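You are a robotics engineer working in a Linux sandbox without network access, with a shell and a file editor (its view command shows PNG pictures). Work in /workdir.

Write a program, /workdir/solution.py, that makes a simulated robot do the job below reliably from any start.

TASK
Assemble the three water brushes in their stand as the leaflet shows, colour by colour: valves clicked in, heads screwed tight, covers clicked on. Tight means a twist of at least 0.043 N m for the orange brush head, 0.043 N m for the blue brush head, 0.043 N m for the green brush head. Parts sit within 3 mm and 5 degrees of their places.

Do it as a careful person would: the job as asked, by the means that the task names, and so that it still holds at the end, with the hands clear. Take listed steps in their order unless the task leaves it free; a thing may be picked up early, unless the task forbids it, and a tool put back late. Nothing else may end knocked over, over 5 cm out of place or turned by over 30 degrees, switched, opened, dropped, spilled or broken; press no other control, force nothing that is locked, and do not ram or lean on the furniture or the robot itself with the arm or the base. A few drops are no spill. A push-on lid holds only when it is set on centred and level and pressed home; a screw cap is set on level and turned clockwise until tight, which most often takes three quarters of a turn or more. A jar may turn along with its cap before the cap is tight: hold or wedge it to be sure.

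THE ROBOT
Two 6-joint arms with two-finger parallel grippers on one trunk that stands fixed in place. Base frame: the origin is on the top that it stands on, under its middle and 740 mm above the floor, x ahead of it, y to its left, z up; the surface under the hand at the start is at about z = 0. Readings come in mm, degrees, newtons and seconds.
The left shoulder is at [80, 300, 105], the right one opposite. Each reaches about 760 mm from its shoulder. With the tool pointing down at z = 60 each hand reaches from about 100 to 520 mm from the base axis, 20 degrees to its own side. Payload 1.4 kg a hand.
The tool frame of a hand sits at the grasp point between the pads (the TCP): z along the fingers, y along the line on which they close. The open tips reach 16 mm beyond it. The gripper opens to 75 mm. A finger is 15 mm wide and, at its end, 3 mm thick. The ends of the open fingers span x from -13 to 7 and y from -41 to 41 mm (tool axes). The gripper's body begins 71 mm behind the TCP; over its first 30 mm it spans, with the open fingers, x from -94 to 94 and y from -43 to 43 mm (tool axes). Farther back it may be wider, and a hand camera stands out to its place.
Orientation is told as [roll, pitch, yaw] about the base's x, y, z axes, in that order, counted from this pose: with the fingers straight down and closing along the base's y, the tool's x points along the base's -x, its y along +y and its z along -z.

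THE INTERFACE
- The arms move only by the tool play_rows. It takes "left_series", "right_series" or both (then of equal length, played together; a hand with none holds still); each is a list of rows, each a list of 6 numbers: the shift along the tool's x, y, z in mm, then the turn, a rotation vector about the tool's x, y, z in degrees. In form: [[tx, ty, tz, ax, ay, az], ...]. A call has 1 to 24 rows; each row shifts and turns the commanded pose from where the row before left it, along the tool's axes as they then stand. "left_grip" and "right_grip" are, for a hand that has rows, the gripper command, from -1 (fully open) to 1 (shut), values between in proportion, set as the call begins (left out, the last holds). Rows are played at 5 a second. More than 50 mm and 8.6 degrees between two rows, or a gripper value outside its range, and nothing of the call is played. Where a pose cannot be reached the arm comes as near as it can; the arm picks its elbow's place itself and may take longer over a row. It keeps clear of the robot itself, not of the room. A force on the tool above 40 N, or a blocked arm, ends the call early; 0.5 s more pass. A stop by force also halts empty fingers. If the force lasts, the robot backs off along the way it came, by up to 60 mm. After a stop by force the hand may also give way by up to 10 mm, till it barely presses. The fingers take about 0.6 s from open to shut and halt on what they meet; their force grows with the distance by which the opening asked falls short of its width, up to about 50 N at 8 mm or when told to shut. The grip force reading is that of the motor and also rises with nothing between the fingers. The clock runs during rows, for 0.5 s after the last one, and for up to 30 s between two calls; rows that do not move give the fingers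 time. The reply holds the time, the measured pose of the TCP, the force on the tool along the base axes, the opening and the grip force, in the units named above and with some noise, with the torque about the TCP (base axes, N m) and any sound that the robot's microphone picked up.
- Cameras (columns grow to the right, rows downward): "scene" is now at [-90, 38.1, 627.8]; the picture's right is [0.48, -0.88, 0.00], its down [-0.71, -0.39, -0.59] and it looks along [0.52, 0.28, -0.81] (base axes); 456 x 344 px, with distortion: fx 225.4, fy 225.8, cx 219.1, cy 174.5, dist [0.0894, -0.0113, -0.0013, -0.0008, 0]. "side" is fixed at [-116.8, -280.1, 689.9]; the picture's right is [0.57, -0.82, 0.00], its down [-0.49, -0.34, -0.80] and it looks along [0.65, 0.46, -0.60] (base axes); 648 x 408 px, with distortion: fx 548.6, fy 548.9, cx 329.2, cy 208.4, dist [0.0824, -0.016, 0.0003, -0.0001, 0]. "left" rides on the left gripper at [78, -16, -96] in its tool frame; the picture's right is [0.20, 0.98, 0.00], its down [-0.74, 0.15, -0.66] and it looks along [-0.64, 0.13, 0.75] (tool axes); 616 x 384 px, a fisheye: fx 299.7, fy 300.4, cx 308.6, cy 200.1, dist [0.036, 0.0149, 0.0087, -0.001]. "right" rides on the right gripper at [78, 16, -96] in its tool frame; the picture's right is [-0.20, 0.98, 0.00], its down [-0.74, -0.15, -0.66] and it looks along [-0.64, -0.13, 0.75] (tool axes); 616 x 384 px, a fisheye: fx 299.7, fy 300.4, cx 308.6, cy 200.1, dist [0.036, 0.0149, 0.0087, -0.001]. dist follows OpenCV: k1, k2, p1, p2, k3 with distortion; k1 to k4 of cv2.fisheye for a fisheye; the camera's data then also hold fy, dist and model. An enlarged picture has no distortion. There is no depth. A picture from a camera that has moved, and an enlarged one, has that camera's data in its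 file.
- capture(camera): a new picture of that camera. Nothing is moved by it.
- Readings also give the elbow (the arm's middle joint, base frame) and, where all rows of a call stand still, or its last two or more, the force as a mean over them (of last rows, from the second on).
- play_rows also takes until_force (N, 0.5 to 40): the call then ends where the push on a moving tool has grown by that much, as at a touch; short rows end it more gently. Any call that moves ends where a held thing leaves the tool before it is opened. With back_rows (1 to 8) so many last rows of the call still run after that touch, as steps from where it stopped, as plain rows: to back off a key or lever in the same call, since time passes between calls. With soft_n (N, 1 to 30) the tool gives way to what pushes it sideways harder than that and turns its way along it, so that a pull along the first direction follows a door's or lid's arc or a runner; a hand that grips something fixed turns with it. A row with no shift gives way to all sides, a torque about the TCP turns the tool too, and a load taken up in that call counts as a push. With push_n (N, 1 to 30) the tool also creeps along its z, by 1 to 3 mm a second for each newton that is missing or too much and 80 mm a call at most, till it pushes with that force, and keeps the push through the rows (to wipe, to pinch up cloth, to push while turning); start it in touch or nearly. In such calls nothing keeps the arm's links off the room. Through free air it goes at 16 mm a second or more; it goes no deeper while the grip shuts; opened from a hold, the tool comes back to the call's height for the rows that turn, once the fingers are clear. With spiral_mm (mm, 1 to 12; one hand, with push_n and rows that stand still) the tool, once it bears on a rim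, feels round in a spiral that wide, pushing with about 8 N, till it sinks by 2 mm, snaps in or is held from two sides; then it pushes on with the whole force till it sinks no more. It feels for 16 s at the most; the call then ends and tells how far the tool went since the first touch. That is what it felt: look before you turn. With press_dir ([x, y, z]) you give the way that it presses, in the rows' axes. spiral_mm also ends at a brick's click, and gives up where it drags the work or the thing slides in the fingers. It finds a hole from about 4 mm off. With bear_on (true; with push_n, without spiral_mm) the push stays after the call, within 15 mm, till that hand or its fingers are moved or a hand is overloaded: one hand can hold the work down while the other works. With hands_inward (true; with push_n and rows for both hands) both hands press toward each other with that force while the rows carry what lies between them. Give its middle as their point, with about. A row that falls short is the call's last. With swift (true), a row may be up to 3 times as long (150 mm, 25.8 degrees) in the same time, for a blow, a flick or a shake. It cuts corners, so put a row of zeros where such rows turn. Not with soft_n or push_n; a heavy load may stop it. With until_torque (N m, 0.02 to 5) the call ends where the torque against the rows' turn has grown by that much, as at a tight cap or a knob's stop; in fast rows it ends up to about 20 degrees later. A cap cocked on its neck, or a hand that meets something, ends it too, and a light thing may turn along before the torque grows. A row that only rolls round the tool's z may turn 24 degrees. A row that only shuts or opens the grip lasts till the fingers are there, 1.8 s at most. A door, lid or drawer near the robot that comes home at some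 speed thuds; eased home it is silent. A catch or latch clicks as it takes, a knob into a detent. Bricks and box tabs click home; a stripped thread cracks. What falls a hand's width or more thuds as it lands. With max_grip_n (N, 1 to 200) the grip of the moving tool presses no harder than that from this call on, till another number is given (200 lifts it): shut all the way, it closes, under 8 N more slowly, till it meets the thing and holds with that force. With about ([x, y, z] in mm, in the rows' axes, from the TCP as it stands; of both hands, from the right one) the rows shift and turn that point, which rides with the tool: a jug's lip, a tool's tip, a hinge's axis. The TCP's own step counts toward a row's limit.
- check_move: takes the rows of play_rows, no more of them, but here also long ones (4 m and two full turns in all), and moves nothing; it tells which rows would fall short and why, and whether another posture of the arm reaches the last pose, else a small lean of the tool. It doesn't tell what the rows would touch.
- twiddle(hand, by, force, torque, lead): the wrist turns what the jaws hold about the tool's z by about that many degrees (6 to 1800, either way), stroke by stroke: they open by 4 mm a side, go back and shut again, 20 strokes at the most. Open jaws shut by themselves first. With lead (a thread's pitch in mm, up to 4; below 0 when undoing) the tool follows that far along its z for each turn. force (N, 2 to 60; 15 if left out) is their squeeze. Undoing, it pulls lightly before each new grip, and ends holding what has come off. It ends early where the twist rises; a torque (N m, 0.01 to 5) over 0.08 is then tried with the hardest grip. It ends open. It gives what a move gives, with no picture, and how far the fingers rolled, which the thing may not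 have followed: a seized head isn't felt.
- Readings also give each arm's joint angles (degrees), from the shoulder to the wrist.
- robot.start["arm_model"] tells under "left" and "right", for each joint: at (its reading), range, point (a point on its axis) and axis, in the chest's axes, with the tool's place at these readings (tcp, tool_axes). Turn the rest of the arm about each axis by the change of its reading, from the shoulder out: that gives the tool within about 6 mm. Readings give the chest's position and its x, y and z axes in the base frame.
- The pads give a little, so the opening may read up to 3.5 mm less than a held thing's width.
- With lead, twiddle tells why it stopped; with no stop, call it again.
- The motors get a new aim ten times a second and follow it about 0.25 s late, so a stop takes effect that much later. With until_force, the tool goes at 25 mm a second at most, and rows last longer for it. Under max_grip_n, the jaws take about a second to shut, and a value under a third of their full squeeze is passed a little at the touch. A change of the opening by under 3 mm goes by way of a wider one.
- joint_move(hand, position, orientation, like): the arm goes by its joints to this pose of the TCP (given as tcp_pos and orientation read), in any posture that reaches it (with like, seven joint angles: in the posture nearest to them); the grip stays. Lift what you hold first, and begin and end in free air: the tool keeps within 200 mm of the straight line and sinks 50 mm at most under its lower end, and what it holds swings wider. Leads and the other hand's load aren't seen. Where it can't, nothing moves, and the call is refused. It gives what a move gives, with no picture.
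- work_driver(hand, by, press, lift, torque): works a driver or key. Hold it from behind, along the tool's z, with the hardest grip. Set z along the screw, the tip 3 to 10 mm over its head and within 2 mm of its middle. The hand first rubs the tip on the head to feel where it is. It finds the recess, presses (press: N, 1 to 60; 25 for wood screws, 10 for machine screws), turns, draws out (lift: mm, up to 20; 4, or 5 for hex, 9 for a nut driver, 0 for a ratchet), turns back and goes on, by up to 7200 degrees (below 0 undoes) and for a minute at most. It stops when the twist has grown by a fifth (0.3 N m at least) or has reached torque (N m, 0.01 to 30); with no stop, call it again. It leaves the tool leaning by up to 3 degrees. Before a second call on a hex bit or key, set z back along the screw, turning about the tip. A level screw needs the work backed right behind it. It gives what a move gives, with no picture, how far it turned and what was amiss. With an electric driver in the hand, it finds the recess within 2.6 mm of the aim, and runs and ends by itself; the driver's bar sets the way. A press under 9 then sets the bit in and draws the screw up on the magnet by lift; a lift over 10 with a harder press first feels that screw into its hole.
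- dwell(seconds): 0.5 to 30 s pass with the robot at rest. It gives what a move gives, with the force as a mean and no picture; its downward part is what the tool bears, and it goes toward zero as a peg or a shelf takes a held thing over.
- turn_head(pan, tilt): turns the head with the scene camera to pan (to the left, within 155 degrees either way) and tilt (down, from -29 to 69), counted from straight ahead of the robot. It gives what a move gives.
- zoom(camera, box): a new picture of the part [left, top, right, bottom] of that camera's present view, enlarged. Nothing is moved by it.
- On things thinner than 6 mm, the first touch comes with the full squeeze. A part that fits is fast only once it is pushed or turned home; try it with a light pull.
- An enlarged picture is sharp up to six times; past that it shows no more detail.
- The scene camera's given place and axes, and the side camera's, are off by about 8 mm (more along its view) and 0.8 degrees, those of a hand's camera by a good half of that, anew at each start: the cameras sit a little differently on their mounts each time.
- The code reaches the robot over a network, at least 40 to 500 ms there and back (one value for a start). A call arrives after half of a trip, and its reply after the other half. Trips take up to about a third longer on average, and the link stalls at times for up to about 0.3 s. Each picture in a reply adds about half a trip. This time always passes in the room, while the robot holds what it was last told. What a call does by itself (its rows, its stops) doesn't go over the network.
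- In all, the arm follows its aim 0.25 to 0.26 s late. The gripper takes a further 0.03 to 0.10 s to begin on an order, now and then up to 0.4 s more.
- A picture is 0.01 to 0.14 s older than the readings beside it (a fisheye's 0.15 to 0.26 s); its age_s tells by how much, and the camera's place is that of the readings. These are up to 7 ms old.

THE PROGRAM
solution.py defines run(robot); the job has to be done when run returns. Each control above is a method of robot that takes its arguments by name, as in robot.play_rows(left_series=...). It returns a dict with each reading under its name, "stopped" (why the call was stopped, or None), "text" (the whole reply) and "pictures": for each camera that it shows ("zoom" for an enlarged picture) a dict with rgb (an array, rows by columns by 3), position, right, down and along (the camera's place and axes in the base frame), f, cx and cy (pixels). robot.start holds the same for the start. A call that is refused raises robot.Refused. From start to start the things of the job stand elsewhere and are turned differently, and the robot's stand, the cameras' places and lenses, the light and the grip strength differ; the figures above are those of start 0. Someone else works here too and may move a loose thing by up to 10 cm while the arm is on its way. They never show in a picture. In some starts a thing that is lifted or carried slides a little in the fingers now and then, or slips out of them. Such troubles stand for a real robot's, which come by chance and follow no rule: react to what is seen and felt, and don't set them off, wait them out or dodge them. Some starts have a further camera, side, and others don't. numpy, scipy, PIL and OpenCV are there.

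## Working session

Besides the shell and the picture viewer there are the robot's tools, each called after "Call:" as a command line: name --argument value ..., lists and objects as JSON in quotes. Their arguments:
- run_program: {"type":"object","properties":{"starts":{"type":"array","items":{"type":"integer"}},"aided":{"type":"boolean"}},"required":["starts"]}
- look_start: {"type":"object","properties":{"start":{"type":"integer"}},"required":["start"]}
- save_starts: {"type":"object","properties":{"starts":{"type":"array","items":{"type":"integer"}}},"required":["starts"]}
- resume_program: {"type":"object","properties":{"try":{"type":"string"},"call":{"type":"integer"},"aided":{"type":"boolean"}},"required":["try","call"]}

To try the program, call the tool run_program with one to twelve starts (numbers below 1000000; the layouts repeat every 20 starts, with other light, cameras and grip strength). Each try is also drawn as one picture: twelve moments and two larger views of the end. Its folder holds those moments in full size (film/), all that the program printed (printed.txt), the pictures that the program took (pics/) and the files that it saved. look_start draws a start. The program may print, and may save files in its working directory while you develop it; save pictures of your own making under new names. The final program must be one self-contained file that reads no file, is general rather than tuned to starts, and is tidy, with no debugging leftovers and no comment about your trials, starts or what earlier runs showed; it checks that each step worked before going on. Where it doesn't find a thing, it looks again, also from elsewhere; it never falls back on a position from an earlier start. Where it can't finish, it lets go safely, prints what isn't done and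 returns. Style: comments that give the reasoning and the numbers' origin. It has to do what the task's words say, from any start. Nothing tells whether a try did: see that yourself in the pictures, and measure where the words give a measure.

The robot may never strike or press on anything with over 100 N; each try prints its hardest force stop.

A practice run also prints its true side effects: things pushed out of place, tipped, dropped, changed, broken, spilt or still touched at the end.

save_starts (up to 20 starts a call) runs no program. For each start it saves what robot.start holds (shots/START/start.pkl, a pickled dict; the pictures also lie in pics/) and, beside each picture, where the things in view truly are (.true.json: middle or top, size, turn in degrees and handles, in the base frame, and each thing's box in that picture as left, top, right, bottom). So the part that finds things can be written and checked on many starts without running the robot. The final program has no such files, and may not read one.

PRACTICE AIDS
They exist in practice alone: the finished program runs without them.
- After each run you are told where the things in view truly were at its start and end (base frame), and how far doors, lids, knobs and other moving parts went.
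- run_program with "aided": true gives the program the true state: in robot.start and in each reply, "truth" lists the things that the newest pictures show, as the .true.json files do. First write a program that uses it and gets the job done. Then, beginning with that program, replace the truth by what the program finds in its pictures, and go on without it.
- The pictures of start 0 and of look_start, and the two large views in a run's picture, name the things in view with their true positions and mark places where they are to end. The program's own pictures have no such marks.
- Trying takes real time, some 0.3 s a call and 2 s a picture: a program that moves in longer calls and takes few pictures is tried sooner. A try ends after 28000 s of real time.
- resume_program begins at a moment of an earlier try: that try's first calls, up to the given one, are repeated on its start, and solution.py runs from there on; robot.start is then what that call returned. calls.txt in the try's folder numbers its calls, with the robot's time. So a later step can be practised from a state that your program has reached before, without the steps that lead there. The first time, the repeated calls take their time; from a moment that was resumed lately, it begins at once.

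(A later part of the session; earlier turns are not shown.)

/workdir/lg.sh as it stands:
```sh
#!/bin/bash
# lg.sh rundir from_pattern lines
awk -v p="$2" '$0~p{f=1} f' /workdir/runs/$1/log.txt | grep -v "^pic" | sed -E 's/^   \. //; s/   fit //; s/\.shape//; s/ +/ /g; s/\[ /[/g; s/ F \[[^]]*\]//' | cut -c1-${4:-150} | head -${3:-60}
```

Call:
run_program --starts '[29,44,66,88,110,131,152,173,194,215]'

```text
start 29: the program ran to its end; ended at 1446 s after 632 calls; force stops 0; side effects: none; picture: runs/053_start29/film.png
truly, at the start (base frame, mm): orange brush barrel middle [721.0, 189.0, 22.0], turned 90.0 degrees; blue brush barrel middle [721.0, 129.0, 22.0], turned 90.0 degrees; green brush barrel middle [721.0, 249.0, 22.0], turned 90.0 degrees; orange brush valve middle [335.0, 130.0, 22.0], turned 180.0 degrees; orange brush head middle [270.0, 250.0, 39.0], turned 180.0 degrees; orange bristle cover middle [205.0, 190.0, 33.0], turned 180.0 degrees; blue brush valve middle [335.0, 250.0, 22.0], turned 180.0 degrees; blue brush head middle [270.0, 190.0, 40.0], turned 180.0 degrees; blue bristle cover middle [205.0, 130.0, 33.0], turned 180.0 degrees; green brush valve middle [335.0, 190.0, 22.0], turned 180.0 degrees; green brush head middle [270.0, 130.0, 42.0], turned 180.0 degrees; green bristle cover middle [205.0, 250.0, 33.0], turned 180.0 degrees; water brush stand middle [485.0, 180.0, 29.0], turned 180.0 degrees; brush project board middle [485.0, 160.0, 12.0], turned 180.0 degrees; water brush leaflet middle [520.0, -157.0, 133.0], turned -176.0 degrees
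truly, at the end (base frame, mm): orange brush barrel middle [721.0, 189.0, 22.0], turned 90.0 degrees; blue brush barrel middle [485.0, 179.0, 69.0], turned 80.0 degrees; green brush barrel middle [420.0, 180.0, 69.0], turned 16.0 degrees; orange brush valve middle [335.0, 130.0, 22.0], turned 180.0 degrees; orange brush head middle [270.0, 250.0, 39.0], turned 180.0 degrees; orange bristle cover middle [205.0, 190.0, 33.0], turned 180.0 degrees; blue brush valve middle [485.0, 179.0, 121.0], turned -24.0 degrees; blue brush head middle [485.0, 179.0, 144.0], turned -57.0 degrees; blue bristle cover middle [485.0, 179.0, 161.0], turned -149.0 degrees; green brush valve middle [420.0, 180.0, 121.0], turned -92.0 degrees; green brush head middle [420.0, 180.0, 146.0], turned -75.0 degrees; green bristle cover middle [420.0, 180.0, 161.0], turned 140.0 degrees; water brush leaflet middle [520.0, -157.0, 133.0], turned -176.0 degrees; water brush stand middle [485.0, 180.0, 29.0], turned 180.0 degrees; brush project board middle [485.0, 160.0, 12.0], turned 180.0 degrees
orange barrel: it is not seen where it was
orange barrel: it is not seen where it was
orange barrel: it is not seen where it was
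orange barrel: it is not seen where it was
orange barrel: it is not seen where it was
orange barrel: it is not seen where it was
Not done: orange barrel, orange valve, orange head, orange cover

start 44: the program ran to its end; ended at 1472 s after 605 calls; force stops 0; side effects: none; picture: runs/053_start44/film.png
truly, at the start (base frame, mm): orange brush barrel middle [721.0, 189.0, 22.0], turned 90.0 degrees; blue brush barrel middle [721.0, 129.0, 22.0], turned 90.0 degrees; green brush barrel middle [721.0, 249.0, 22.0], turned 90.0 degrees; orange brush valve middle [335.0, 130.0, 22.0], turned 180.0 degrees; orange brush head middle [270.0, 250.0, 39.0], turned 180.0 degrees; orange bristle cover middle [205.0, 190.0, 33.0], turned 180.0 degrees; blue brush valve middle [335.0, 250.0, 22.0], turned 180.0 degrees; blue brush head middle [270.0, 190.0, 40.0], turned 180.0 degrees; blue bristle cover middle [205.0, 130.0, 33.0], turned 180.0 degrees; green brush valve middle [335.0, 190.0, 22.0], turned 180.0 degrees; green brush head middle [270.0, 130.0, 42.0], turned 180.0 degrees; green bristle cover middle [205.0, 250.0, 33.0], turned 180.0 degrees; water brush stand middle [485.0, 180.0, 29.0], turned 180.0 degrees; water brush leaflet middle [390.0, -130.0, 133.0], turned 178.0 degrees; brush project board middle [485.0, 160.0, 12.0], turned 180.0 degrees
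truly, at the end (base frame, mm): orange brush barrel middle [550.0, 179.0, 69.0], turned 97.0 degrees; blue brush barrel middle [485.0, 180.0, 69.0], turned -129.0 degrees; green brush barrel middle [420.0, 180.0, 69.0], turned -56.0 degrees; orange brush valve middle [550.0, 179.0, 121.0], turned -84.0 degrees; orange brush head middle [550.0, 179.0, 143.0], turned -122.0 degrees; orange bristle cover middle [550.0, 179.0, 161.0], turned 163.0 degrees; blue brush valve middle [485.0, 180.0, 121.0], turned 141.0 degrees; blue brush head middle [485.0, 180.0, 144.0], turned 131.0 degrees; blue bristle cover middle [485.0, 180.0, 161.0], turned -155.0 degrees; green brush valve middle [420.0, 180.0, 121.0], turned -159.0 degrees; green brush head middle [420.0, 180.0, 146.0], turned -143.0 degrees; green bristle cover middle [420.0, 180.0, 161.0], turned 141.0 degrees; water brush leaflet middle [390.0, -130.0, 133.0], turned 178.0 degrees; water brush stand middle [485.0, 180.0, 29.0], turned 180.0 degrees; brush project board middle [485.0, 160.0, 12.0], turned 180.0 degrees
All three brushes are assembled.

start 66: the program ran to its end; ended at 1951 s after 823 calls; force stops 0; side effects: none; picture: runs/053_start66/film.png
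truly, at the start (base frame, mm): orange brush barrel middle [721.0, 189.0, 22.0], turned 90.0 degrees; blue brush barrel middle [721.0, 129.0, 22.0], turned 90.0 degrees; green brush barrel middle [721.0, 249.0, 22.0], turned 90.0 degrees; orange brush valve middle [335.0, 130.0, 22.0], turned 180.0 degrees; orange brush head middle [270.0, 250.0, 39.0], turned 180.0 degrees; orange bristle cover middle [205.0, 190.0, 33.0], turned 180.0 degrees; blue brush valve middle [335.0, 250.0, 22.0], turned 180.0 degrees; blue brush head middle [270.0, 190.0, 40.0], turned 180.0 degrees; blue bristle cover middle [205.0, 130.0, 33.0], turned 180.0 degrees; green brush valve middle [335.0, 190.0, 22.0], turned 180.0 degrees; green brush head middle [270.0, 130.0, 42.0], turned 180.0 degrees; green bristle cover middle [205.0, 250.0, 33.0], turned 180.0 degrees; water brush stand middle [485.0, 180.0, 29.0], turned 180.0 degrees; brush project board middle [485.0, 160.0, 12.0], turned 180.0 degrees; water brush leaflet middle [575.0, -146.0, 133.0], turned 178.0 degrees
truly, at the end (base frame, mm): orange brush barrel middle [550.0, 180.0, 69.0], turned -13.0 degrees; blue brush barrel middle [485.0, 180.0, 69.0], turned 13.0 degrees; green brush barrel middle [420.0, 180.0, 69.0], turned -61.0 degrees; orange brush valve middle [550.0, 180.0, 121.0], turned -53.0 degrees; orange brush head middle [550.0, 180.0, 143.0], turned -91.0 degrees; orange bristle cover middle [550.0, 180.0, 161.0], turned 169.0 degrees; blue brush valve middle [485.0, 180.0, 121.0], turned -79.0 degrees; blue brush head middle [485.0, 180.0, 144.0], turned -90.0 degrees; blue bristle cover middle [485.0, 180.0, 161.0], turned -164.0 degrees; green brush valve middle [420.0, 180.0, 121.0], turned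 -163.0 degrees; green brush head middle [420.0, 180.0, 146.0], turned -146.0 degrees; green bristle cover middle [420.0, 180.0, 161.0], turned 143.0 degrees; water brush leaflet middle [575.0, -146.0, 133.0], turned 178.0 degrees; water brush stand middle [485.0, 180.0, 29.0], turned 180.0 degrees; brush project board middle [485.0, 160.0, 12.0], turned 180.0 degrees
orange barrel: the arm stopped (stopped in row 3 (left hand): the held thing left the tool; the commanded pose is now the measured one)
orange barrel: the fingers stand at 0 mm, not on it
orange barrel: it is not seen where it was
orange barrel: the arm stopped (stopped in row 3 (left hand): the held thing left the tool; the commanded pose is now the measured one)
orange barrel: the fingers stand at 0 mm, not on it
All three brushes are assembled.

start 88: the program ran to its end; ended at 1557 s after 617 calls; force stops 0; side effects: none; picture: runs/053_start88/film.png
truly, at the start (base frame, mm): orange brush barrel middle [721.0, 189.0, 22.0], turned 90.0 degrees; blue brush barrel middle [721.0, 129.0, 22.0], turned 90.0 degrees; green brush barrel middle [721.0, 249.0, 22.0], turned 90.0 degrees; orange brush valve middle [335.0, 130.0, 22.0], turned 180.0 degrees; orange brush head middle [270.0, 250.0, 39.0], turned 180.0 degrees; orange bristle cover middle [205.0, 190.0, 33.0], turned 180.0 degrees; blue brush valve middle [335.0, 250.0, 22.0], turned 180.0 degrees; blue brush head middle [270.0, 190.0, 40.0], turned 180.0 degrees; blue bristle cover middle [205.0, 130.0, 33.0], turned 180.0 degrees; green brush valve middle [335.0, 190.0, 22.0], turned 180.0 degrees; green brush head middle [270.0, 130.0, 42.0], turned 180.0 degrees; green bristle cover middle [205.0, 250.0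, 33.0], turned 180.0 degrees; water brush stand middle [485.0, 180.0, 29.0], turned 180.0 degrees; water brush leaflet middle [492.0, -156.0, 133.0], turned 177.0 degrees; brush project board middle [485.0, 160.0, 12.0], turned 180.0 degrees
truly, at the end (base frame, mm): orange brush barrel middle [550.0, 180.0, 69.0], turned 3.0 degrees; blue brush barrel middle [485.0, 180.0, 69.0], turned -125.0 degrees; green brush barrel middle [420.0, 180.0, 69.0], turned -55.0 degrees; orange brush valve middle [550.0, 180.0, 121.0], turned -54.0 degrees; orange brush head middle [550.0, 180.0, 143.0], turned -102.0 degrees; orange bristle cover middle [550.0, 180.0, 161.0], turned 163.0 degrees; blue brush valve middle [485.0, 180.0, 121.0], turned 133.0 degrees; blue brush head middle [485.0, 180.0, 144.0], turned 138.0 degrees; blue bristle cover middle [485.0, 180.0, 161.0], turned -167.0 degrees; green brush valve middle [420.0, 180.0, 121.0], turned -161.0 degrees; green brush head middle [420.0, 180.0, 146.0], turned -145.0 degrees; green bristle cover middle [420.0, 180.0, 161.0], turned 140.0 degrees; water brush leaflet middle [492.0, -156.0, 133.0], turned 177.0 degrees; water brush stand middle [485.0, 180.0, 29.0], turned 180.0 degrees; brush project board middle [485.0, 160.0, 12.0], turned 180.0 degrees
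All three brushes are assembled.

start 110: the program ran to its end; ended at 1939 s after 763 calls; force stops 0; side effects: brushes cover blue is still touched; picture: runs/053_start110/film.png
truly, at the start (base frame, mm): orange brush barrel middle [721.0, 189.0, 22.0], turned 90.0 degrees; blue brush barrel middle [721.0, 129.0, 22.0], turned 90.0 degrees; green brush barrel middle [721.0, 249.0, 22.0], turned 90.0 degrees; orange brush valve middle [335.0, 130.0, 22.0], turned 180.0 degrees; orange brush head middle [270.0, 250.0, 39.0], turned 180.0 degrees; orange bristle cover middle [205.0, 190.0, 33.0], turned 180.0 degrees; blue brush valve middle [335.0, 250.0, 22.0], turned 180.0 degrees; blue brush head middle [270.0, 190.0, 40.0], turned 180.0 degrees; blue bristle cover middle [205.0, 130.0, 33.0], turned 180.0 degrees; green brush valve middle [335.0, 190.0, 22.0], turned 180.0 degrees; green brush head middle [270.0, 130.0, 42.0], turned 180.0 degrees; green bristle cover middle [205.0, 250.0, 33.0], turned 180.0 degrees; water brush stand middle [485.0, 180.0, 29.0], turned 180.0 degrees; water brush leaflet middle [434.0, -121.0, 133.0], turned 178.0 degrees; brush project board middle [485.0, 160.0, 12.0], turned 180.0 degrees
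truly, at the end (base frame, mm): orange brush barrel middle [550.0, 180.0, 69.0], turned 99.0 degrees; blue brush barrel middle [484.0, 180.0, 69.0], turned -125.0 degrees; green brush barrel middle [420.0, 180.0, 69.0], turned 18.0 degrees; orange brush valve middle [550.0, 180.0, 121.0], turned -125.0 degrees; orange brush head middle [550.0, 180.0, 143.0], turned -83.0 degrees; orange bristle cover middle [550.0, 180.0, 161.0], turned 172.0 degrees; blue brush valve middle [484.0, 180.0, 121.0], turned 141.0 degrees; blue brush head middle [484.0, 180.0, 144.0], turned 137.0 degrees; blue bristle cover middle [203.0, 131.0, 51.0], turned 180.0 degrees; green brush valve middle [420.0, 180.0, 121.0], turned -81.0 degrees; green brush head middle [420.0, 180.0, 146.0], turned -70.0 degrees; green bristle cover middle [205.0, 250.0, 33.0], turned 180.0 degrees; water brush leaflet middle [434.0, -121.0, 133.0], turned 178.0 degrees; brush project board middle [485.0, 160.0, 12.0], turned 180.0 degrees; water brush stand middle [484.0, 180.0, 29.0], turned 180.0 degrees; letter i type middle [250.0, -15.0, -314.0], turned 177.0 degrees
orange cover: it is not seen where it was
orange cover: the stand is nowhere to be seen
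orange cover: it is not seen
orange cover: the stand is nowhere to be seen
orange cover: it is not seen
orange cover: it can't be lined up with its place
blue cover: it found no way there; nothing moved
blue cover: it found no way there; nothing moved
blue cover: it found no way there; nothing moved
blue cover: it found no way there; nothing moved
blue cover: it found no way there; nothing moved
blue cover: it found no way there; nothing moved
blue cover: it found no way there; nothing moved
blue cover: it found no way there; nothing moved
blue cover: it found no way there; nothing moved
blue cover: it found no way there; nothing moved
blue cover: it found no way there; nothing moved
blue cover: it found no way there; nothing moved
blue cover: it can't be set down where it was
Not done: blue cover, green cover

start 131: the program ran to its end; ended at 1579 s after 667 calls; force stops 0; side effects: none; picture: runs/053_start131/film.png
truly, at the start (base frame, mm): orange brush barrel middle [721.0, 189.0, 22.0], turned 90.0 degrees; blue brush barrel middle [721.0, 129.0, 22.0], turned 90.0 degrees; green brush barrel middle [721.0, 249.0, 22.0], turned 90.0 degrees; orange brush valve middle [335.0, 130.0, 22.0], turned 180.0 degrees; orange brush head middle [270.0, 250.0, 39.0], turned 180.0 degrees; orange bristle cover middle [205.0, 190.0, 33.0], turned 180.0 degrees; blue brush valve middle [335.0, 250.0, 22.0], turned 180.0 degrees; blue brush head middle [270.0, 190.0, 40.0], turned 180.0 degrees; blue bristle cover middle [205.0, 130.0, 33.0], turned 180.0 degrees; green brush valve middle [335.0, 190.0, 22.0], turned 180.0 degrees; green brush head middle [270.0, 130.0, 42.0], turned 180.0 degrees; green bristle cover middle [205.0, 250.0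, 33.0], turned 180.0 degrees; water brush stand middle [485.0, 180.0, 29.0], turned 180.0 degrees; water brush leaflet middle [468.0, -137.0, 133.0], turned 176.0 degrees; brush project board middle [485.0, 160.0, 12.0], turned 180.0 degrees
truly, at the end (base frame, mm): orange brush barrel middle [550.0, 180.0, 69.0], turned 101.0 degrees; blue brush barrel middle [485.0, 180.0, 69.0], turned -130.0 degrees; green brush barrel middle [420.0, 181.0, 69.0], turned -54.0 degrees; orange brush valve middle [550.0, 180.0, 121.0], turned -82.0 degrees; orange brush head middle [550.0, 180.0, 143.0], turned -69.0 degrees; orange bristle cover middle [550.0, 180.0, 161.0], turned 166.0 degrees; blue brush valve middle [485.0, 180.0, 121.0], turned 127.0 degrees; blue brush head middle [485.0, 180.0, 144.0], turned 132.0 degrees; blue bristle cover middle [485.0, 180.0, 161.0], turned -156.0 degrees; green brush valve middle [420.0, 181.0, 121.0], turned -153.0 degrees; green brush head middle [420.0, 181.0, 146.0], turned -145.0 degrees; green bristle cover middle [420.0, 181.0, 161.0], turned 142.0 degrees; water brush leaflet middle [468.0, -137.0, 133.0], turned 176.0 degrees; water brush stand middle [485.0, 181.0, 29.0], turned 180.0 degrees; brush project board middle [485.0, 160.0, 12.0], turned 180.0 degrees
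orange cover: it can't be lined up with its place
All three brushes are assembled.

start 152: the program ran to its end; ended at 1542 s after 608 calls; force stops 0; side effects: none; picture: runs/053_start152/film.png
truly, at the start (base frame, mm): orange brush barrel middle [721.0, 189.0, 22.0], turned 90.0 degrees; blue brush barrel middle [721.0, 129.0, 22.0], turned 90.0 degrees; green brush barrel middle [721.0, 249.0, 22.0], turned 90.0 degrees; orange brush valve middle [335.0, 130.0, 22.0], turned 180.0 degrees; orange brush head middle [270.0, 250.0, 39.0], turned 180.0 degrees; orange bristle cover middle [205.0, 190.0, 33.0], turned 180.0 degrees; blue brush valve middle [335.0, 250.0, 22.0], turned 180.0 degrees; blue brush head middle [270.0, 190.0, 40.0], turned 180.0 degrees; blue bristle cover middle [205.0, 130.0, 33.0], turned 180.0 degrees; green brush valve middle [335.0, 190.0, 22.0], turned 180.0 degrees; green brush head middle [270.0, 130.0, 42.0], turned 180.0 degrees; green bristle cover middle [205.0, 250.0, 33.0], turned 180.0 degrees; water brush stand middle [485.0, 180.0, 29.0], turned 180.0 degrees; brush project board middle [485.0, 160.0, 12.0], turned 180.0 degrees; water brush leaflet middle [536.0, -128.0, 133.0], turned -179.0 degrees
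truly, at the end (base frame, mm): orange brush barrel middle [550.0, 179.0, 69.0], turned -79.0 degrees; blue brush barrel middle [485.0, 180.0, 69.0], turned -62.0 degrees; green brush barrel middle [420.0, 180.0, 69.0], turned -126.0 degrees; orange brush valve middle [550.0, 179.0, 121.0], turned -136.0 degrees; orange brush head middle [550.0, 179.0, 143.0], turned 176.0 degrees; orange bristle cover middle [550.0, 179.0, 161.0], turned 169.0 degrees; blue brush valve middle [485.0, 180.0, 121.0], turned -164.0 degrees; blue brush head middle [485.0, 179.0, 144.0], turned -163.0 degrees; blue bristle cover middle [485.0, 179.0, 161.0], turned -162.0 degrees; green brush valve middle [420.0, 180.0, 121.0], turned 131.0 degrees; green brush head middle [420.0, 180.0, 146.0], turned 138.0 degrees; green bristle cover middle [420.0, 180.0, 161.0], turned 94.0 degrees; water brush leaflet middle [536.0, -128.0, 133.0], turned -179.0 degrees; water brush stand middle [485.0, 180.0, 29.0], turned 180.0 degrees; brush project board middle [485.0, 160.0, 12.0], turned 180.0 degrees
All three brushes are assembled.

start 173: the program ran to its end; ended at 1631 s after 669 calls; force stops 0; side effects: none; picture: runs/053_start173/film.png
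truly, at the start (base frame, mm): orange brush barrel middle [721.0, 189.0, 22.0], turned 90.0 degrees; blue brush barrel middle [721.0, 129.0, 22.0], turned 90.0 degrees; green brush barrel middle [721.0, 249.0, 22.0], turned 90.0 degrees; orange brush valve middle [335.0, 130.0, 22.0], turned 180.0 degrees; orange brush head middle [270.0, 250.0, 39.0], turned 180.0 degrees; orange bristle cover middle [205.0, 190.0, 33.0], turned 180.0 degrees; blue brush valve middle [335.0, 250.0, 22.0], turned 180.0 degrees; blue brush head middle [270.0, 190.0, 40.0], turned 180.0 degrees; blue bristle cover middle [205.0, 130.0, 33.0], turned 180.0 degrees; green brush valve middle [335.0, 190.0, 22.0], turned 180.0 degrees; green brush head middle [270.0, 130.0, 42.0], turned 180.0 degrees; green bristle cover middle [205.0, 250.0, 33.0], turned 180.0 degrees; water brush stand middle [485.0, 180.0, 29.0], turned 180.0 degrees; water brush leaflet middle [447.0, -142.0, 133.0], turned -180.0 degrees; brush project board middle [485.0, 160.0, 12.0], turned 180.0 degrees
truly, at the end (base frame, mm): orange brush barrel middle [550.0, 180.0, 69.0], turned 124.0 degrees; blue brush barrel middle [484.0, 180.0, 69.0], turned -138.0 degrees; green brush barrel middle [420.0, 180.0, 69.0], turned -61.0 degrees; orange brush valve middle [550.0, 180.0, 121.0], turned -57.0 degrees; orange brush head middle [550.0, 180.0, 143.0], turned -106.0 degrees; orange bristle cover middle [550.0, 180.0, 161.0], turned 163.0 degrees; blue brush valve middle [484.0, 180.0, 121.0], turned 122.0 degrees; blue brush head middle [484.0, 180.0, 144.0], turned 125.0 degrees; blue bristle cover middle [484.0, 180.0, 161.0], turned -172.0 degrees; green brush valve middle [420.0, 180.0, 121.0],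 turned -165.0 degrees; green brush head middle [420.0, 180.0, 146.0], turned -159.0 degrees; green bristle cover middle [420.0, 180.0, 161.0], turned 140.0 degrees; water brush leaflet middle [447.0, -142.0, 133.0], turned -180.0 degrees; water brush stand middle [485.0, 180.0, 29.0], turned 180.0 degrees; brush project board middle [485.0, 160.0, 12.0], turned 180.0 degrees
green cover: it can't be lined up with its place
All three brushes are assembled.

start 194: the program ran to its end; ended at 1647 s after 669 calls; force stops 0; side effects: none; picture: runs/053_start194/film.png
truly, at the start (base frame, mm): orange brush barrel middle [721.0, 189.0, 22.0], turned 90.0 degrees; blue brush barrel middle [721.0, 129.0, 22.0], turned 90.0 degrees; green brush barrel middle [721.0, 249.0, 22.0], turned 90.0 degrees; orange brush valve middle [335.0, 130.0, 22.0], turned 180.0 degrees; orange brush head middle [270.0, 250.0, 39.0], turned 180.0 degrees; orange bristle cover middle [205.0, 190.0, 33.0], turned 180.0 degrees; blue brush valve middle [335.0, 250.0, 22.0], turned 180.0 degrees; blue brush head middle [270.0, 190.0, 40.0], turned 180.0 degrees; blue bristle cover middle [205.0, 130.0, 33.0], turned 180.0 degrees; green brush valve middle [335.0, 190.0, 22.0], turned 180.0 degrees; green brush head middle [270.0, 130.0, 42.0], turned 180.0 degrees; green bristle cover middle [205.0, 250.0, 33.0], turned 180.0 degrees; water brush leaflet middle [408.0, -147.0, 133.0], turned 174.0 degrees; water brush stand middle [485.0, 180.0, 29.0], turned 180.0 degrees; brush project board middle [485.0, 160.0, 12.0], turned 180.0 degrees
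truly, at the end (base frame, mm): orange brush barrel middle [550.0, 180.0, 69.0], turned -100.0 degrees; blue brush barrel middle [485.0, 180.0, 69.0], turned 14.0 degrees; green brush barrel middle [420.0, 180.0, 69.0], turned -47.0 degrees; orange brush valve middle [550.0, 180.0, 121.0], turned -170.0 degrees; orange brush head middle [550.0, 180.0, 143.0], turned 150.0 degrees; orange bristle cover middle [550.0, 180.0, 161.0], turned 167.0 degrees; blue brush head middle [485.0, 180.0, 144.0], turned -81.0 degrees; blue bristle cover middle [485.0, 180.0, 161.0], turned -156.0 degrees; green brush valve middle [420.0, 180.0, 121.0], turned -141.0 degrees; green brush head middle [420.0, 180.0, 146.0], turned -132.0 degrees; green bristle cover middle [420.0, 180.0, 161.0], turned 152.0 degrees; water brush leaflet middle [408.0, -147.0, 133.0], turned 174.0 degrees; water brush stand middle [485.0, 180.0, 29.0], turned 180.0 degrees; brush project board middle [485.0, 160.0, 12.0], turned 180.0 degrees
blue cover: it can't be lined up with its place
All three brushes are assembled.

start 215: the program ran to its end; ended at 1851 s after 698 calls; force stops 0; side effects: none; picture: runs/053_start215/film.png
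truly, at the start (base frame, mm): orange brush barrel middle [721.0, 189.0, 22.0], turned 90.0 degrees; blue brush barrel middle [721.0, 129.0, 22.0], turned 90.0 degrees; green brush barrel middle [721.0, 249.0, 22.0], turned 90.0 degrees; orange brush valve middle [335.0, 130.0, 22.0], turned 180.0 degrees; orange brush head middle [270.0, 250.0, 39.0], turned 180.0 degrees; orange bristle cover middle [205.0, 190.0, 33.0], turned 180.0 degrees; blue brush valve middle [335.0, 250.0, 22.0], turned 180.0 degrees; blue brush head middle [270.0, 190.0, 40.0], turned 180.0 degrees; blue bristle cover middle [205.0, 130.0, 33.0], turned 180.0 degrees; green brush valve middle [335.0, 190.0, 22.0], turned 180.0 degrees; green brush head middle [270.0, 130.0, 42.0], turned 180.0 degrees; green bristle cover middle [205.0, 250.0, 33.0], turned 180.0 degrees; water brush stand middle [485.0, 180.0, 29.0], turned 180.0 degrees; brush project board middle [485.0, 160.0, 12.0], turned 180.0 degrees; water brush leaflet middle [560.0, -143.0, 133.0], turned 179.0 degrees
truly, at the end (base frame, mm): orange brush barrel middle [550.0, 180.0, 69.0], turned 128.0 degrees; blue brush barrel middle [485.0, 180.0, 69.0], turned 18.0 degrees; green brush barrel middle [420.0, 180.0, 69.0], turned -57.0 degrees; orange brush valve middle [550.0, 180.0, 121.0], turned -34.0 degrees; orange brush head middle [550.0, 180.0, 143.0], turned -92.0 degrees; orange bristle cover middle [550.0, 180.0, 161.0], turned 163.0 degrees; blue brush valve middle [485.0, 180.0, 121.0], turned -87.0 degrees; blue brush head middle [485.0, 180.0, 144.0], turned -78.0 degrees; blue bristle cover middle [485.0, 180.0, 161.0], turned -156.0 degrees; green brush valve middle [420.0, 180.0, 121.0], turned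 -160.0 degrees; green brush head middle [420.0, 180.0, 146.0], turned -144.0 degrees; green bristle cover middle [420.0, 180.0, 161.0], turned 140.0 degrees; water brush leaflet middle [560.0, -143.0, 133.0], turned 179.0 degrees; water brush stand middle [485.0, 180.0, 29.0], turned 180.0 degrees; brush project board middle [485.0, 160.0, 12.0], turned 180.0 degrees
green cover: it can't be lined up with its place
All three brushes are assembled.
```

```bash
cd /workdir; ./lg.sh 053_start29 "CHECKPOINT orange_barrel" 22 140; grep -n "loose BARREL" runs/053_start29/log.txt | head -12 | sed -E 's/ +/ /g' | cut -c1-120; grep -B3 "loose BARREL" runs/053_start29/log.txt | grep "^pic" | head -8 | tr '\n' ' '
```

```text
CHECKPOINT orange_barrel 43 t 90.7 cpu 11 real 131
>> pick orange barrel
>> picking orange barrel 
<< picking [-24. 48. 0. 10.]
44 96.9 [175.1 185.7 163.6] lead [0. 1. 0.] g 29.0 
45 102.5 [513.2 145. 187.4] lead [2. -1. 1.] g 29.0 
46 105.9 [684.6 195.9 56.1] lead [2. 0. 8.] g 29.0 
loose BARREL 0.23 at [787.3 199. 0.8] axis [-1. 0.04 0.02] moved [-2.2 8.4 -10.3]
PRINT orange barrel: it is not seen where it was
>> recover orange barrel 
48 107.1 [685.8 195.8 61.1] lead [-1. 0. -5.] g 29.0 
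49 108.1 [683.5 195.7 54.6] lead [1. 0. 2.] g 29.0 
50 110.4 [686.5 195. 104.6] lead [-1. 0. -5.] g 29.0 
51 111.6 [685. 195.5 98.9] lead [1. -0. 1.] g 74.9 
>> look_again 
52 117.3 [565.3 213.8 152. ] lead [-1. 1. 2.] g 74.9 
53 121.2 [501.8 233.3 163. ] lead [-0. -0. -3.] g 74.9 
find_stand STAND 0.24 at [571.1 223.3 46.1] axis [0. 0.01 1. ] moved [6.9 11.4 1.7]
find_stand STAND 0.39 at [502.5 222.9 43.8] axis [-0.02 0. 1. ] moved [3.3 13. -0.6]
find_stand STAND 0.39 at [503.2 222.7 41.2] axis [-0.02 -0.01 1. ] moved [3.9 11.9 -3.2]
find_stand STAND 0.26 at [446.6 153.6 52.3] axis [0.06 0.02 1. ] moved [3.6 2.2 7.9]
find_stand STAND 0.69 at [441.2 177.8 40.9] axis [-0.08 -0.02 1. ] moved [-1.3 12.3 -3.5]
94: fit loose BARREL.shape 0.23 at [787.3 199. 0.8] axis [-1. 0.04 0.02] moved [ -2.2 8.4 -10.3]
179: fit loose BARREL.shape 0.24 at [799.8 185.4 7.4] axis [-1. 0.01 0.01] moved [ 4.7 -0.9 -10.8]
262: fit loose BARREL.shape 0.93 at [793.1 189.7 0.8] axis [-1. -0.01 0.05] moved [ -2.6 3.3 -17.8]
268: fit loose BARREL.shape 0.27 at [792.6 186.7 2.3] axis [-1. -0.02 0.03] moved [-0.5 -3. 1.5]
354: fit loose BARREL.shape 0.23 at [800.8 185.5 7.8] axis [-1. 0.01 0.01] moved [ 5.3 -0.9 -11. ]
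438: fit loose BARREL.shape 0.24 at [788.6 184.8 14. ] axis [-1. 0.02 0.02] moved [-6.9 -1.1 -5. ]
523: fit loose BARREL.shape 0.95 at [791. 190. -0.5] axis [-1. -0.01 0.05] moved [ -4.1 3.7 -19.5]
529: fit loose BARREL.shape 0.26 at [794.3 188.2 3.4] axis [-1. -0.04 0.05] moved [ 3.3 -1.7 3.9]
618: fit loose BARREL.shape 0.95 at [797.7 129.6 19.8] axis [-1. -0.01 0. ] moved [2.7 3.4 0.6]
625: fit loose BARREL.shape 0.94 at [797.2 128.2 20. ] axis [-1. -0.01 -0. ] moved [-0.5 -1.3 0.2]
629: fit loose BARREL.shape 0.96 at [796.4 127.5 19.7] axis [-1. -0.01 -0. ] moved [-0.8 -0.7 -0.4]
679: fit loose BARREL.shape 0.95 at [800.9 247.5 23.4] axis [-1. -0.01 -0. ] moved [5.3 0.9 5.1]
pic 23 loose pic 41 loose pic 60 loose pic 61 loose pic 79 loose pic 97 loose pic 116 loose pic 117 loose 
```

```bash
cd /workdir && ./lg.sh 053_start110 "CHECKPOINT blue_cover" 36 170; ./lg.sh 053_start110 "CHECKPOINT orange_cover" 34 140
```

```text
CHECKPOINT blue_cover 727 t 1884.0 cpu 91 real 2937
>> pick blue cover
>> picking blue cover 
<< picking [-47.54 60. 0. 0. ]
728 1886.0 [550.2 186.9 200.3] lead [0. -0. -3.] g 30.6 
729 1891.8 [209.7 135.8 100.7] lead [-0. 1. 0.] g 30.6 
730 1892.9 [208.2 136.9 85.4] lead [1. -1. -1.] g 30.6 
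loose COVER 0.90 at [216.2 131.3 4.1] axis [0. 0.01 1. ] moved [2.2 -0.3 1.4]
>> picking blue cover
<< picking [-47.18 55. 0. 0. ]
732 1894.8 [208.2 137. 85.4] lead [1. -1. -1.] g 30.6 
733 1896.6 [209.9 137. 87.3] lead [1. 0. -1.] g 30.6 
loose COVER 0.89 at [216.4 131.3 4.5] axis [0. 0.01 1. ] moved [0.2 -0. 0.4]
735 1901.3 [211.4 137.6 51.3] lead [-0. -0. -2.] g 30.6 
736 1905.1 [210.7 136.4 47.6] lead [-0. 1. -2.] g 30.6 
 arrived [-0.1 1.2 -0.9] q [47. -33. 149. 31. 89. 2.]
loose COVER 0.85 at [215.4 131.5 5. ] axis [0. 0.01 1. ] moved [-1. 0.2 0.5]
738 1909.2 [210.1 136.6 36.2] lead [-1. 1. -1.] g 30.6 
739 1913.1 [209.8 137.9 36.4] lead [-1. 1. -2.] g 30.6 
 arrived [-0.1 -0.1 -0.3] q [47. -33. 152. 28. 89. 2.]
loose COVER 0.74 at [215.9 132.1 5. ] axis [0.01 -0. 1. ] moved [0.5 0.6 -0. ]
741 1917.6 [210.7 139.2 35.8] lead [-1. -0. -1.] g 30.6 
742 1921.6 [209.5 138. 36.9] lead [-0. 0. -2.] g 30.6 
743 1925.5 [209.6 138.2 35.5] lead [0. 0. -1.] g 30.6 
 arrived [0.8 0. 0.7] q [47. -33. 152. 28. 89. 1.]
loose COVER 0.75 at [215.3 131.8 5. ] axis [0.02 -0. 1. ] moved [-0.6 -0.3 0. ]
745 1927.4 [209.5 138.2 35.4] lead [0. 0. -1.] g 15.8 
746 1928.9 [207.7 138.8 52.8] lead [1. -0. 21.] g 15.8 left hand out of reach, approached as far as the arm can: row 4 (row 4: the arm would meet the robot's body; short 
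PRINT blue cover: it found no way there; nothing moved
>> recover blue cover 
PRINT blue cover: it found no way there; nothing moved
>> set_on blue cover
749 1930.6 [207.7 138.8 52.9] lead [237. 17. 164.] g 15.8 left hand out of reach, approached as far as the arm can: row 1 (row 1: the arm would meet the robot's body; sho
PRINT blue cover: it found no way there; nothing moved
>> recover blue cover 
PRINT blue cover: it found no way there; nothing moved
CHECKPOINT orange_cover 565 t 1428.9 cpu 57 real 2529
>> pick orange cover
>> picking orange cover 
<< picking [-4.41 50. 0. 0. ]
566 1430.5 [428.4 181.7 159.1] lead [-1. -1. -0.] g 31.3 
567 1440.0 [223.7 186.5 106.9] lead [-1. -0. -0.] g 31.3 
568 1441.5 [205.8 194.2 80.5] lead [0. -0. 1.] g 31.3 
loose COVER 0.68 at [220.4 192.5 2.9] axis [0. 0. 1.] moved [4.8 -0.8 0.1]
>> picking orange cover
<< picking [-13.8 50. 0. 0. ]
570 1443.5 [205.8 194.2 80.5] lead [0. -0. 1.] g 31.3 
571 1446.2 [212.9 196.1 84.1] lead [-2. -1. -3.] g 31.3 
loose COVER 0.69 at [219.2 192.8 3.1] axis [0.01 -0. 1. ] moved [-1.2 0.3 0.2]
573 1450.9 [209.8 194.5 46.1] lead [-0. 1. -1.] g 31.3 
 arrived [-0.2 0.6 -1.3] q [48. -47. 155. 40. 110. 29.]
loose COVER 0.76 at [218.5 192.9 3.8] axis [0.02 -0. 1. ] moved [-0.7 0.1 0.8]
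575 1455.0 [209.6 194.8 42.6] lead [-1. 0. -8.] g 31.3 
576 1458.7 [209.9 195.4 42.6] lead [-1. 0. -15.] g 31.3 
577 1462.7 [209.3 195. 42.4] lead [-1. 1. -17.] g 31.3 
578 1466.6 [208.3 194.5 42.1] lead [-0. 1. -17.] g 31.3 
 arrived [0.8 0.8 -7.5] q [48. -48. 156. 39. 110. 29.]
loose COVER 0.75 at [218.3 192.6 3.7] axis [0.02 -0. 1. ] moved [-0.2 -0.3 -0.2]
580 1471.1 [208.1 195.2 42.5] lead [0. 1. -17.] g 31.3 
581 1475.1 [209.5 195.4 42.3] lead [-0. 0. -17.] g 31.3 
582 1479.0 [209.2 194.9 42.3] lead [-0. 1. -17.] g 31.3 
583 1483.0 [209. 194.2 42.5] lead [-0. 1. -17.] g 31.3 
 arrived [-0. 0.8 -8.1] q [49. -47. 156. 39. 110. 30.]
loose COVER 0.49 at [219.9 192.6 3.7] axis [0.03 -0. 1. ] moved [1.6 -0.1 0. ]
PRINT orange cover: it is not seen where it was
>> recover orange cover 
585 1484.4 [207.8 193.9 42.6] lead [0. 0. -0.] g 31.3 
586 1485.6 [207.8 193.9 42.5] lead [0. 0. 0.] g 31.3 
587 1488.0 [207.9 194.5 97.2] lead [-0. -0. 1.] g 31.3 
588 1489.6 [208.1 194.7 97.7] lead [-0. -1. 1.] g 74.8 
```

```bash
cd /workdir && wc -l src/*.py && cat src/a_geom.py src/b_arm.py
```

```text
   84 src/a_geom.py
  138 src/b_arm.py
  194 src/c_view.py
  159 src/d_shapes.py
   42 src/e_calib.py
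  192 src/f_hand.py
  116 src/g_room.py
  127 src/h_find.py
  119 src/i_eyes.py
  158 src/j_plan.py
  363 src/k_job.py
  107 src/z_dev.py
 1799 total
import itertools
from dataclasses import dataclass

import cv2
import numpy as np
from scipy.ndimage import median_filter
from scipy.optimize import least_squares
from scipy.spatial import ConvexHull
from scipy.spatial.transform import Rotation

UP = np.array([0.0, 0.0, 1.0])
TOOL_DOWN = np.diag([-1.0, 1.0, -1.0])  # the tool's axes at roll = pitch = yaw = 0


class Trouble(Exception):
    """A step did not work; the message says what was seen or felt."""


class Stopped(Trouble):
    """The robot ended a move early."""


class Unseen(Trouble):
    """Something is not where it was, so the table has to be looked over again."""


def unit(v):
    v = np.asarray(v, float)
    return v / (np.linalg.norm(v, axis=-1, keepdims=True) + 1e-12)


def turn(degrees):
    """Rotation matrix of a rotation vector."""
    return cv2.Rodrigues(np.radians(np.asarray(degrees, float)))[0]


def turn_of(matrix):
    """Rotation vector of a rotation matrix, in degrees."""
    return Rotation.from_matrix(matrix).as_rotvec(degrees=True)


def angle(a, b):
    return np.degrees(np.arccos(np.clip(unit(a) @ unit(b), -1, 1)))


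def frame(position, axes=np.eye(3)):
    pose = np.eye(4)
    pose[:3, :3], pose[:3, 3] = axes, position
    return pose


def place(pose, points):
    return np.asarray(points, float) @ pose[:3, :3].T + pose[:3, 3]


def shifted(pose, by):
    return frame(pose[:3, 3] + by, pose[:3, :3])


def nudged(pose, step):
    """The pose shifted by step[:3] and turned about its own origin by step[3:], in outer axes."""
    return frame(pose[:3, 3] + step[:3], turn(step[3:]) @ pose[:3, :3])


def gap(goal, pose):
    """The step that nudges pose on to goal."""
    return np.r_[goal[:3, 3] - pose[:3, 3], turn_of(goal[:3, :3] @ pose[:3, :3].T)]


def tool_axes(heading, pitch, roll=0.0):
    """Fingers towards heading and pitch degrees below level; the camera is beneath at roll 0."""
    return turn([0, 0, heading]) @ turn([0, pitch - 90, 0]) @ TOOL_DOWN @ turn([0, 0, roll])


def along(position, axis):
    """A pose whose z is the given axis: all that a round part needs."""
    z = unit(axis)
    x = unit(np.cross(np.eye(3)[np.argmin(abs(z))], z))
    return frame(position, np.c_[x, np.cross(z, x), z])


inverse = np.linalg.inv


# ---------------------------------------------------------------- the arm and its errors

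JOINTS = [0, 1, 3, 4, 5, 6]  # of the seven readings the third stands for no joint
STIFFNESS = np.array([80, 80, 80, 10, 10, 10.0])  # N m per radian, measured by pressing on the stand


class Arm:
    """The left arm as its motors read it, and as it truly stands.

    The difference is a fixed offset in each joint, sag in shoulder and elbow, and the
    camera's seat on its mount. Places are given in the frame of this corrected arm.
    """

    def __init__(self, start, reply):
        model, chest = start["arm_model"]["left"], np.array(start["chest position"])
        self.zero = np.array(model["at"])[JOINTS]
        self.low, self.high = np.array(model["range"])[JOINTS].T
        self.points = np.array(model["point"])[JOINTS] + chest
        self.axes = unit(np.array(model["axis"])[JOINTS])
        axes = Rotation.from_matrix(np.array(model["tool_axes"]).T).as_matrix()
        self.tool = frame(np.array(model["tcp"]) + chest, axes)
        self.mount = inverse(read_pose(reply)) @ camera_pose(reply["pictures"]["left"])
        # The errors before any picture is taken: six joint offsets (degrees; the first is only a
        # choice of frame, the wrist's make up most of the 2 to 6 that the data sheet admits), sag
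        # of shoulder and elbow (degrees per N m), the camera's shift (mm) and turn (degrees).
        self.expected = np.r_[np.zeros(6), 0.0, 0.22, np.zeros(6)]
        self.doubt = np.diag(np.r_[0.01, 0.6, 0.6, 5, 5, 5, 0.1, 0.12, 4, 4, 4, 0.5, 0.5, 0.5] ** 2)
        self.errors = self.expected.copy()
        # Upper arm upright, forearm level, fingers down: from here the links' sizes are read.
        tool, points, _ = self.chain(np.array([0, 0, 90, 90, 90, 0]))
        self.square = points[:4]
        self.wrist_link = points[3, 2] - points[4, 2]
        self.wrist_centre = place(inverse(tool), points[3] - self.wrist_link * UP)

    def chain(self, q):
        """The tool's pose, and a point on and the axis of each joint."""
        axes, shift, points, joint_axes = np.eye(3), np.zeros(3), [], []
        for point, axis, by in zip(self.points, self.axes, q - self.zero):
            points.append(axes @ point + shift)
            joint_axes.append(axes @ axis)
            axes = axes @ turn(axis * by)
            shift = points[-1] - axes @ point
        return frame(shift, axes) @ self.tool, np.array(points), np.array(joint_axes)

    def bent(self, q, errors=None):
        """True joint angles for read ones. The links' masses (kg) are guesses that the sag scales."""
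        errors = self.errors if errors is None else errors
        tool, points, axes = self.chain(q)
        middles = np.vstack([(points[1:4] + points[2:5]) / 2, points[5], place(tool, [-40, 0, -90])])
        weights = 9.81e-3 * np.array([1.2, 1.0, 0.45, 0.4, 0.7])
        true = q + errors[:6]
        for j in (1, 2):
            moment = weights[j - 1:] @ (middles[j - 1:] - points[j])
            true[j] += errors[5 + j] * (moment[0] * axes[j, 1] - moment[1] * axes[j, 0])
        return true

    def true_pose(self, q, errors=None):
        return self.chain(self.bent(q, errors))[0]

    def camera(self, errors=None):
        """The camera's pose in the tool frame."""
        return nudged(self.mount, (self.errors if errors is None else errors)[8:])

    def closed_form(self, pose):
        """Joint angles for an arm whose three pitch axes are exactly parallel, elbow up."""
        base, shoulder, elbow, wrist = self.square
        fingers, centre = pose[:3, 2], place(pose, self.wrist_centre)
        bearing = np.arctan2(centre[1] - base[1], centre[0] - base[0])
        out, left = np.array([np.cos(bearing), np.sin(bearing), 0]), np.array([-np.sin(bearing), np.cos(bearing), 0])
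        # In the arm's plane, as complex numbers: outward + i * upward.
        way = complex(fingers @ out, fingers[2])
        span = complex((centre - base) @ out - (shoulder - base)[0], centre[2] - shoulder[2])
        span -= self.wrist_link * way / abs(way)
        upper, fore = (complex(v[0], v[2]) for v in (elbow - shoulder, wrist - elbow))
        cosine = (abs(span) ** 2 - abs(upper) ** 2 - abs(fore) ** 2) / (2 * abs(upper * fore))
        if abs(cosine) > 1:
            return None
        bend = np.arccos(cosine)
        lean = -np.angle(span / (abs(upper) + abs(fore) * np.exp(-1j * bend)) / upper)
        fold = bend + np.angle(fore / upper)
        yaw_axis = unit(np.cross(left, fingers))
        q = np.degrees([-bearing, lean, fold + np.pi / 2, np.angle(np.exp(-1j * (lean + fold)) / way),
                        np.arccos(np.clip(-fingers @ left, -1, 1)),
                        np.arctan2(yaw_axis @ pose[:3, 1], yaw_axis @ pose[:3, 0])])
        return q

    def solve(self, pose):
        """Joint angles at which the chain has this pose; None if it is too far away."""
        q = self.closed_form(pose)
        again = None if q is None else self.closed_form(self.chain(q)[0])
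        return None if again is None else 2 * q - again

    def reach(self, pose, slack=-5):
        """Read joint angles that truly put the tool there and keep slack degrees from the stops."""
        true = self.solve(pose)
        if true is None:
            return None
        q = true - self.errors[:6]
        q = q + true - self.bent(q)
        return q if self.slack(q) > slack else None

    def slack(self, q):
        """Degrees to the nearest joint stop, or mm of reach to spare before the elbow is straight.

        The arm is 516 mm long and straight when the elbow reads 14 degrees.
        """
        spare = 516 * (1 - np.cos(np.radians(max(q[2] + self.errors[2] - 14, 0)) / 2))
        return min((q - self.low).min(), (self.high - q).min(), spare)

    def clearance(self, q, balls):
        """How far balls (x, y, z, radius) keep from the arm's own foot and upper arm."""
        foot, shoulder, elbow = self.chain(q)[1][:3]
        distances = []
        for a, b, radius in ((foot * [1, 1, 0], foot + 45 * UP, 62), (shoulder, elbow, 45)):
            share = np.clip((balls[:, :3] - a) @ (b - a) / ((b - a) @ (b - a)), 0, 1)
            distances.append(np.linalg.norm(balls[:, :3] - a - share[:, None] * (b - a), axis=1) - radius)
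        return (np.min(distances, 0) - balls[:, 3]).min()

    def pressing(self, q, point, force):
        """The angles to ask for so that, standing at q, this point of the tool pushes with force."""
        tool, points, axes = self.chain(self.bent(q))
        torques = np.cross(axes, place(tool, point) - points) @ force / 1000
        return q + np.degrees(torques / STIFFNESS)

    def bearing(self, point):
        return np.degrees(np.arctan2(*(point - self.points[0])[1::-1]))


def read_pose(reply):
    axes = Rotation.from_euler("xyz", reply["left_orientation"], degrees=True).as_matrix()
    return frame(reply["left_tcp_pos"], axes @ TOOL_DOWN)


def camera_pose(picture):
    axes = np.c_[picture["right"], picture["down"], picture["along"]]
    return frame(picture["position"], Rotation.from_matrix(axes).as_matrix())
```

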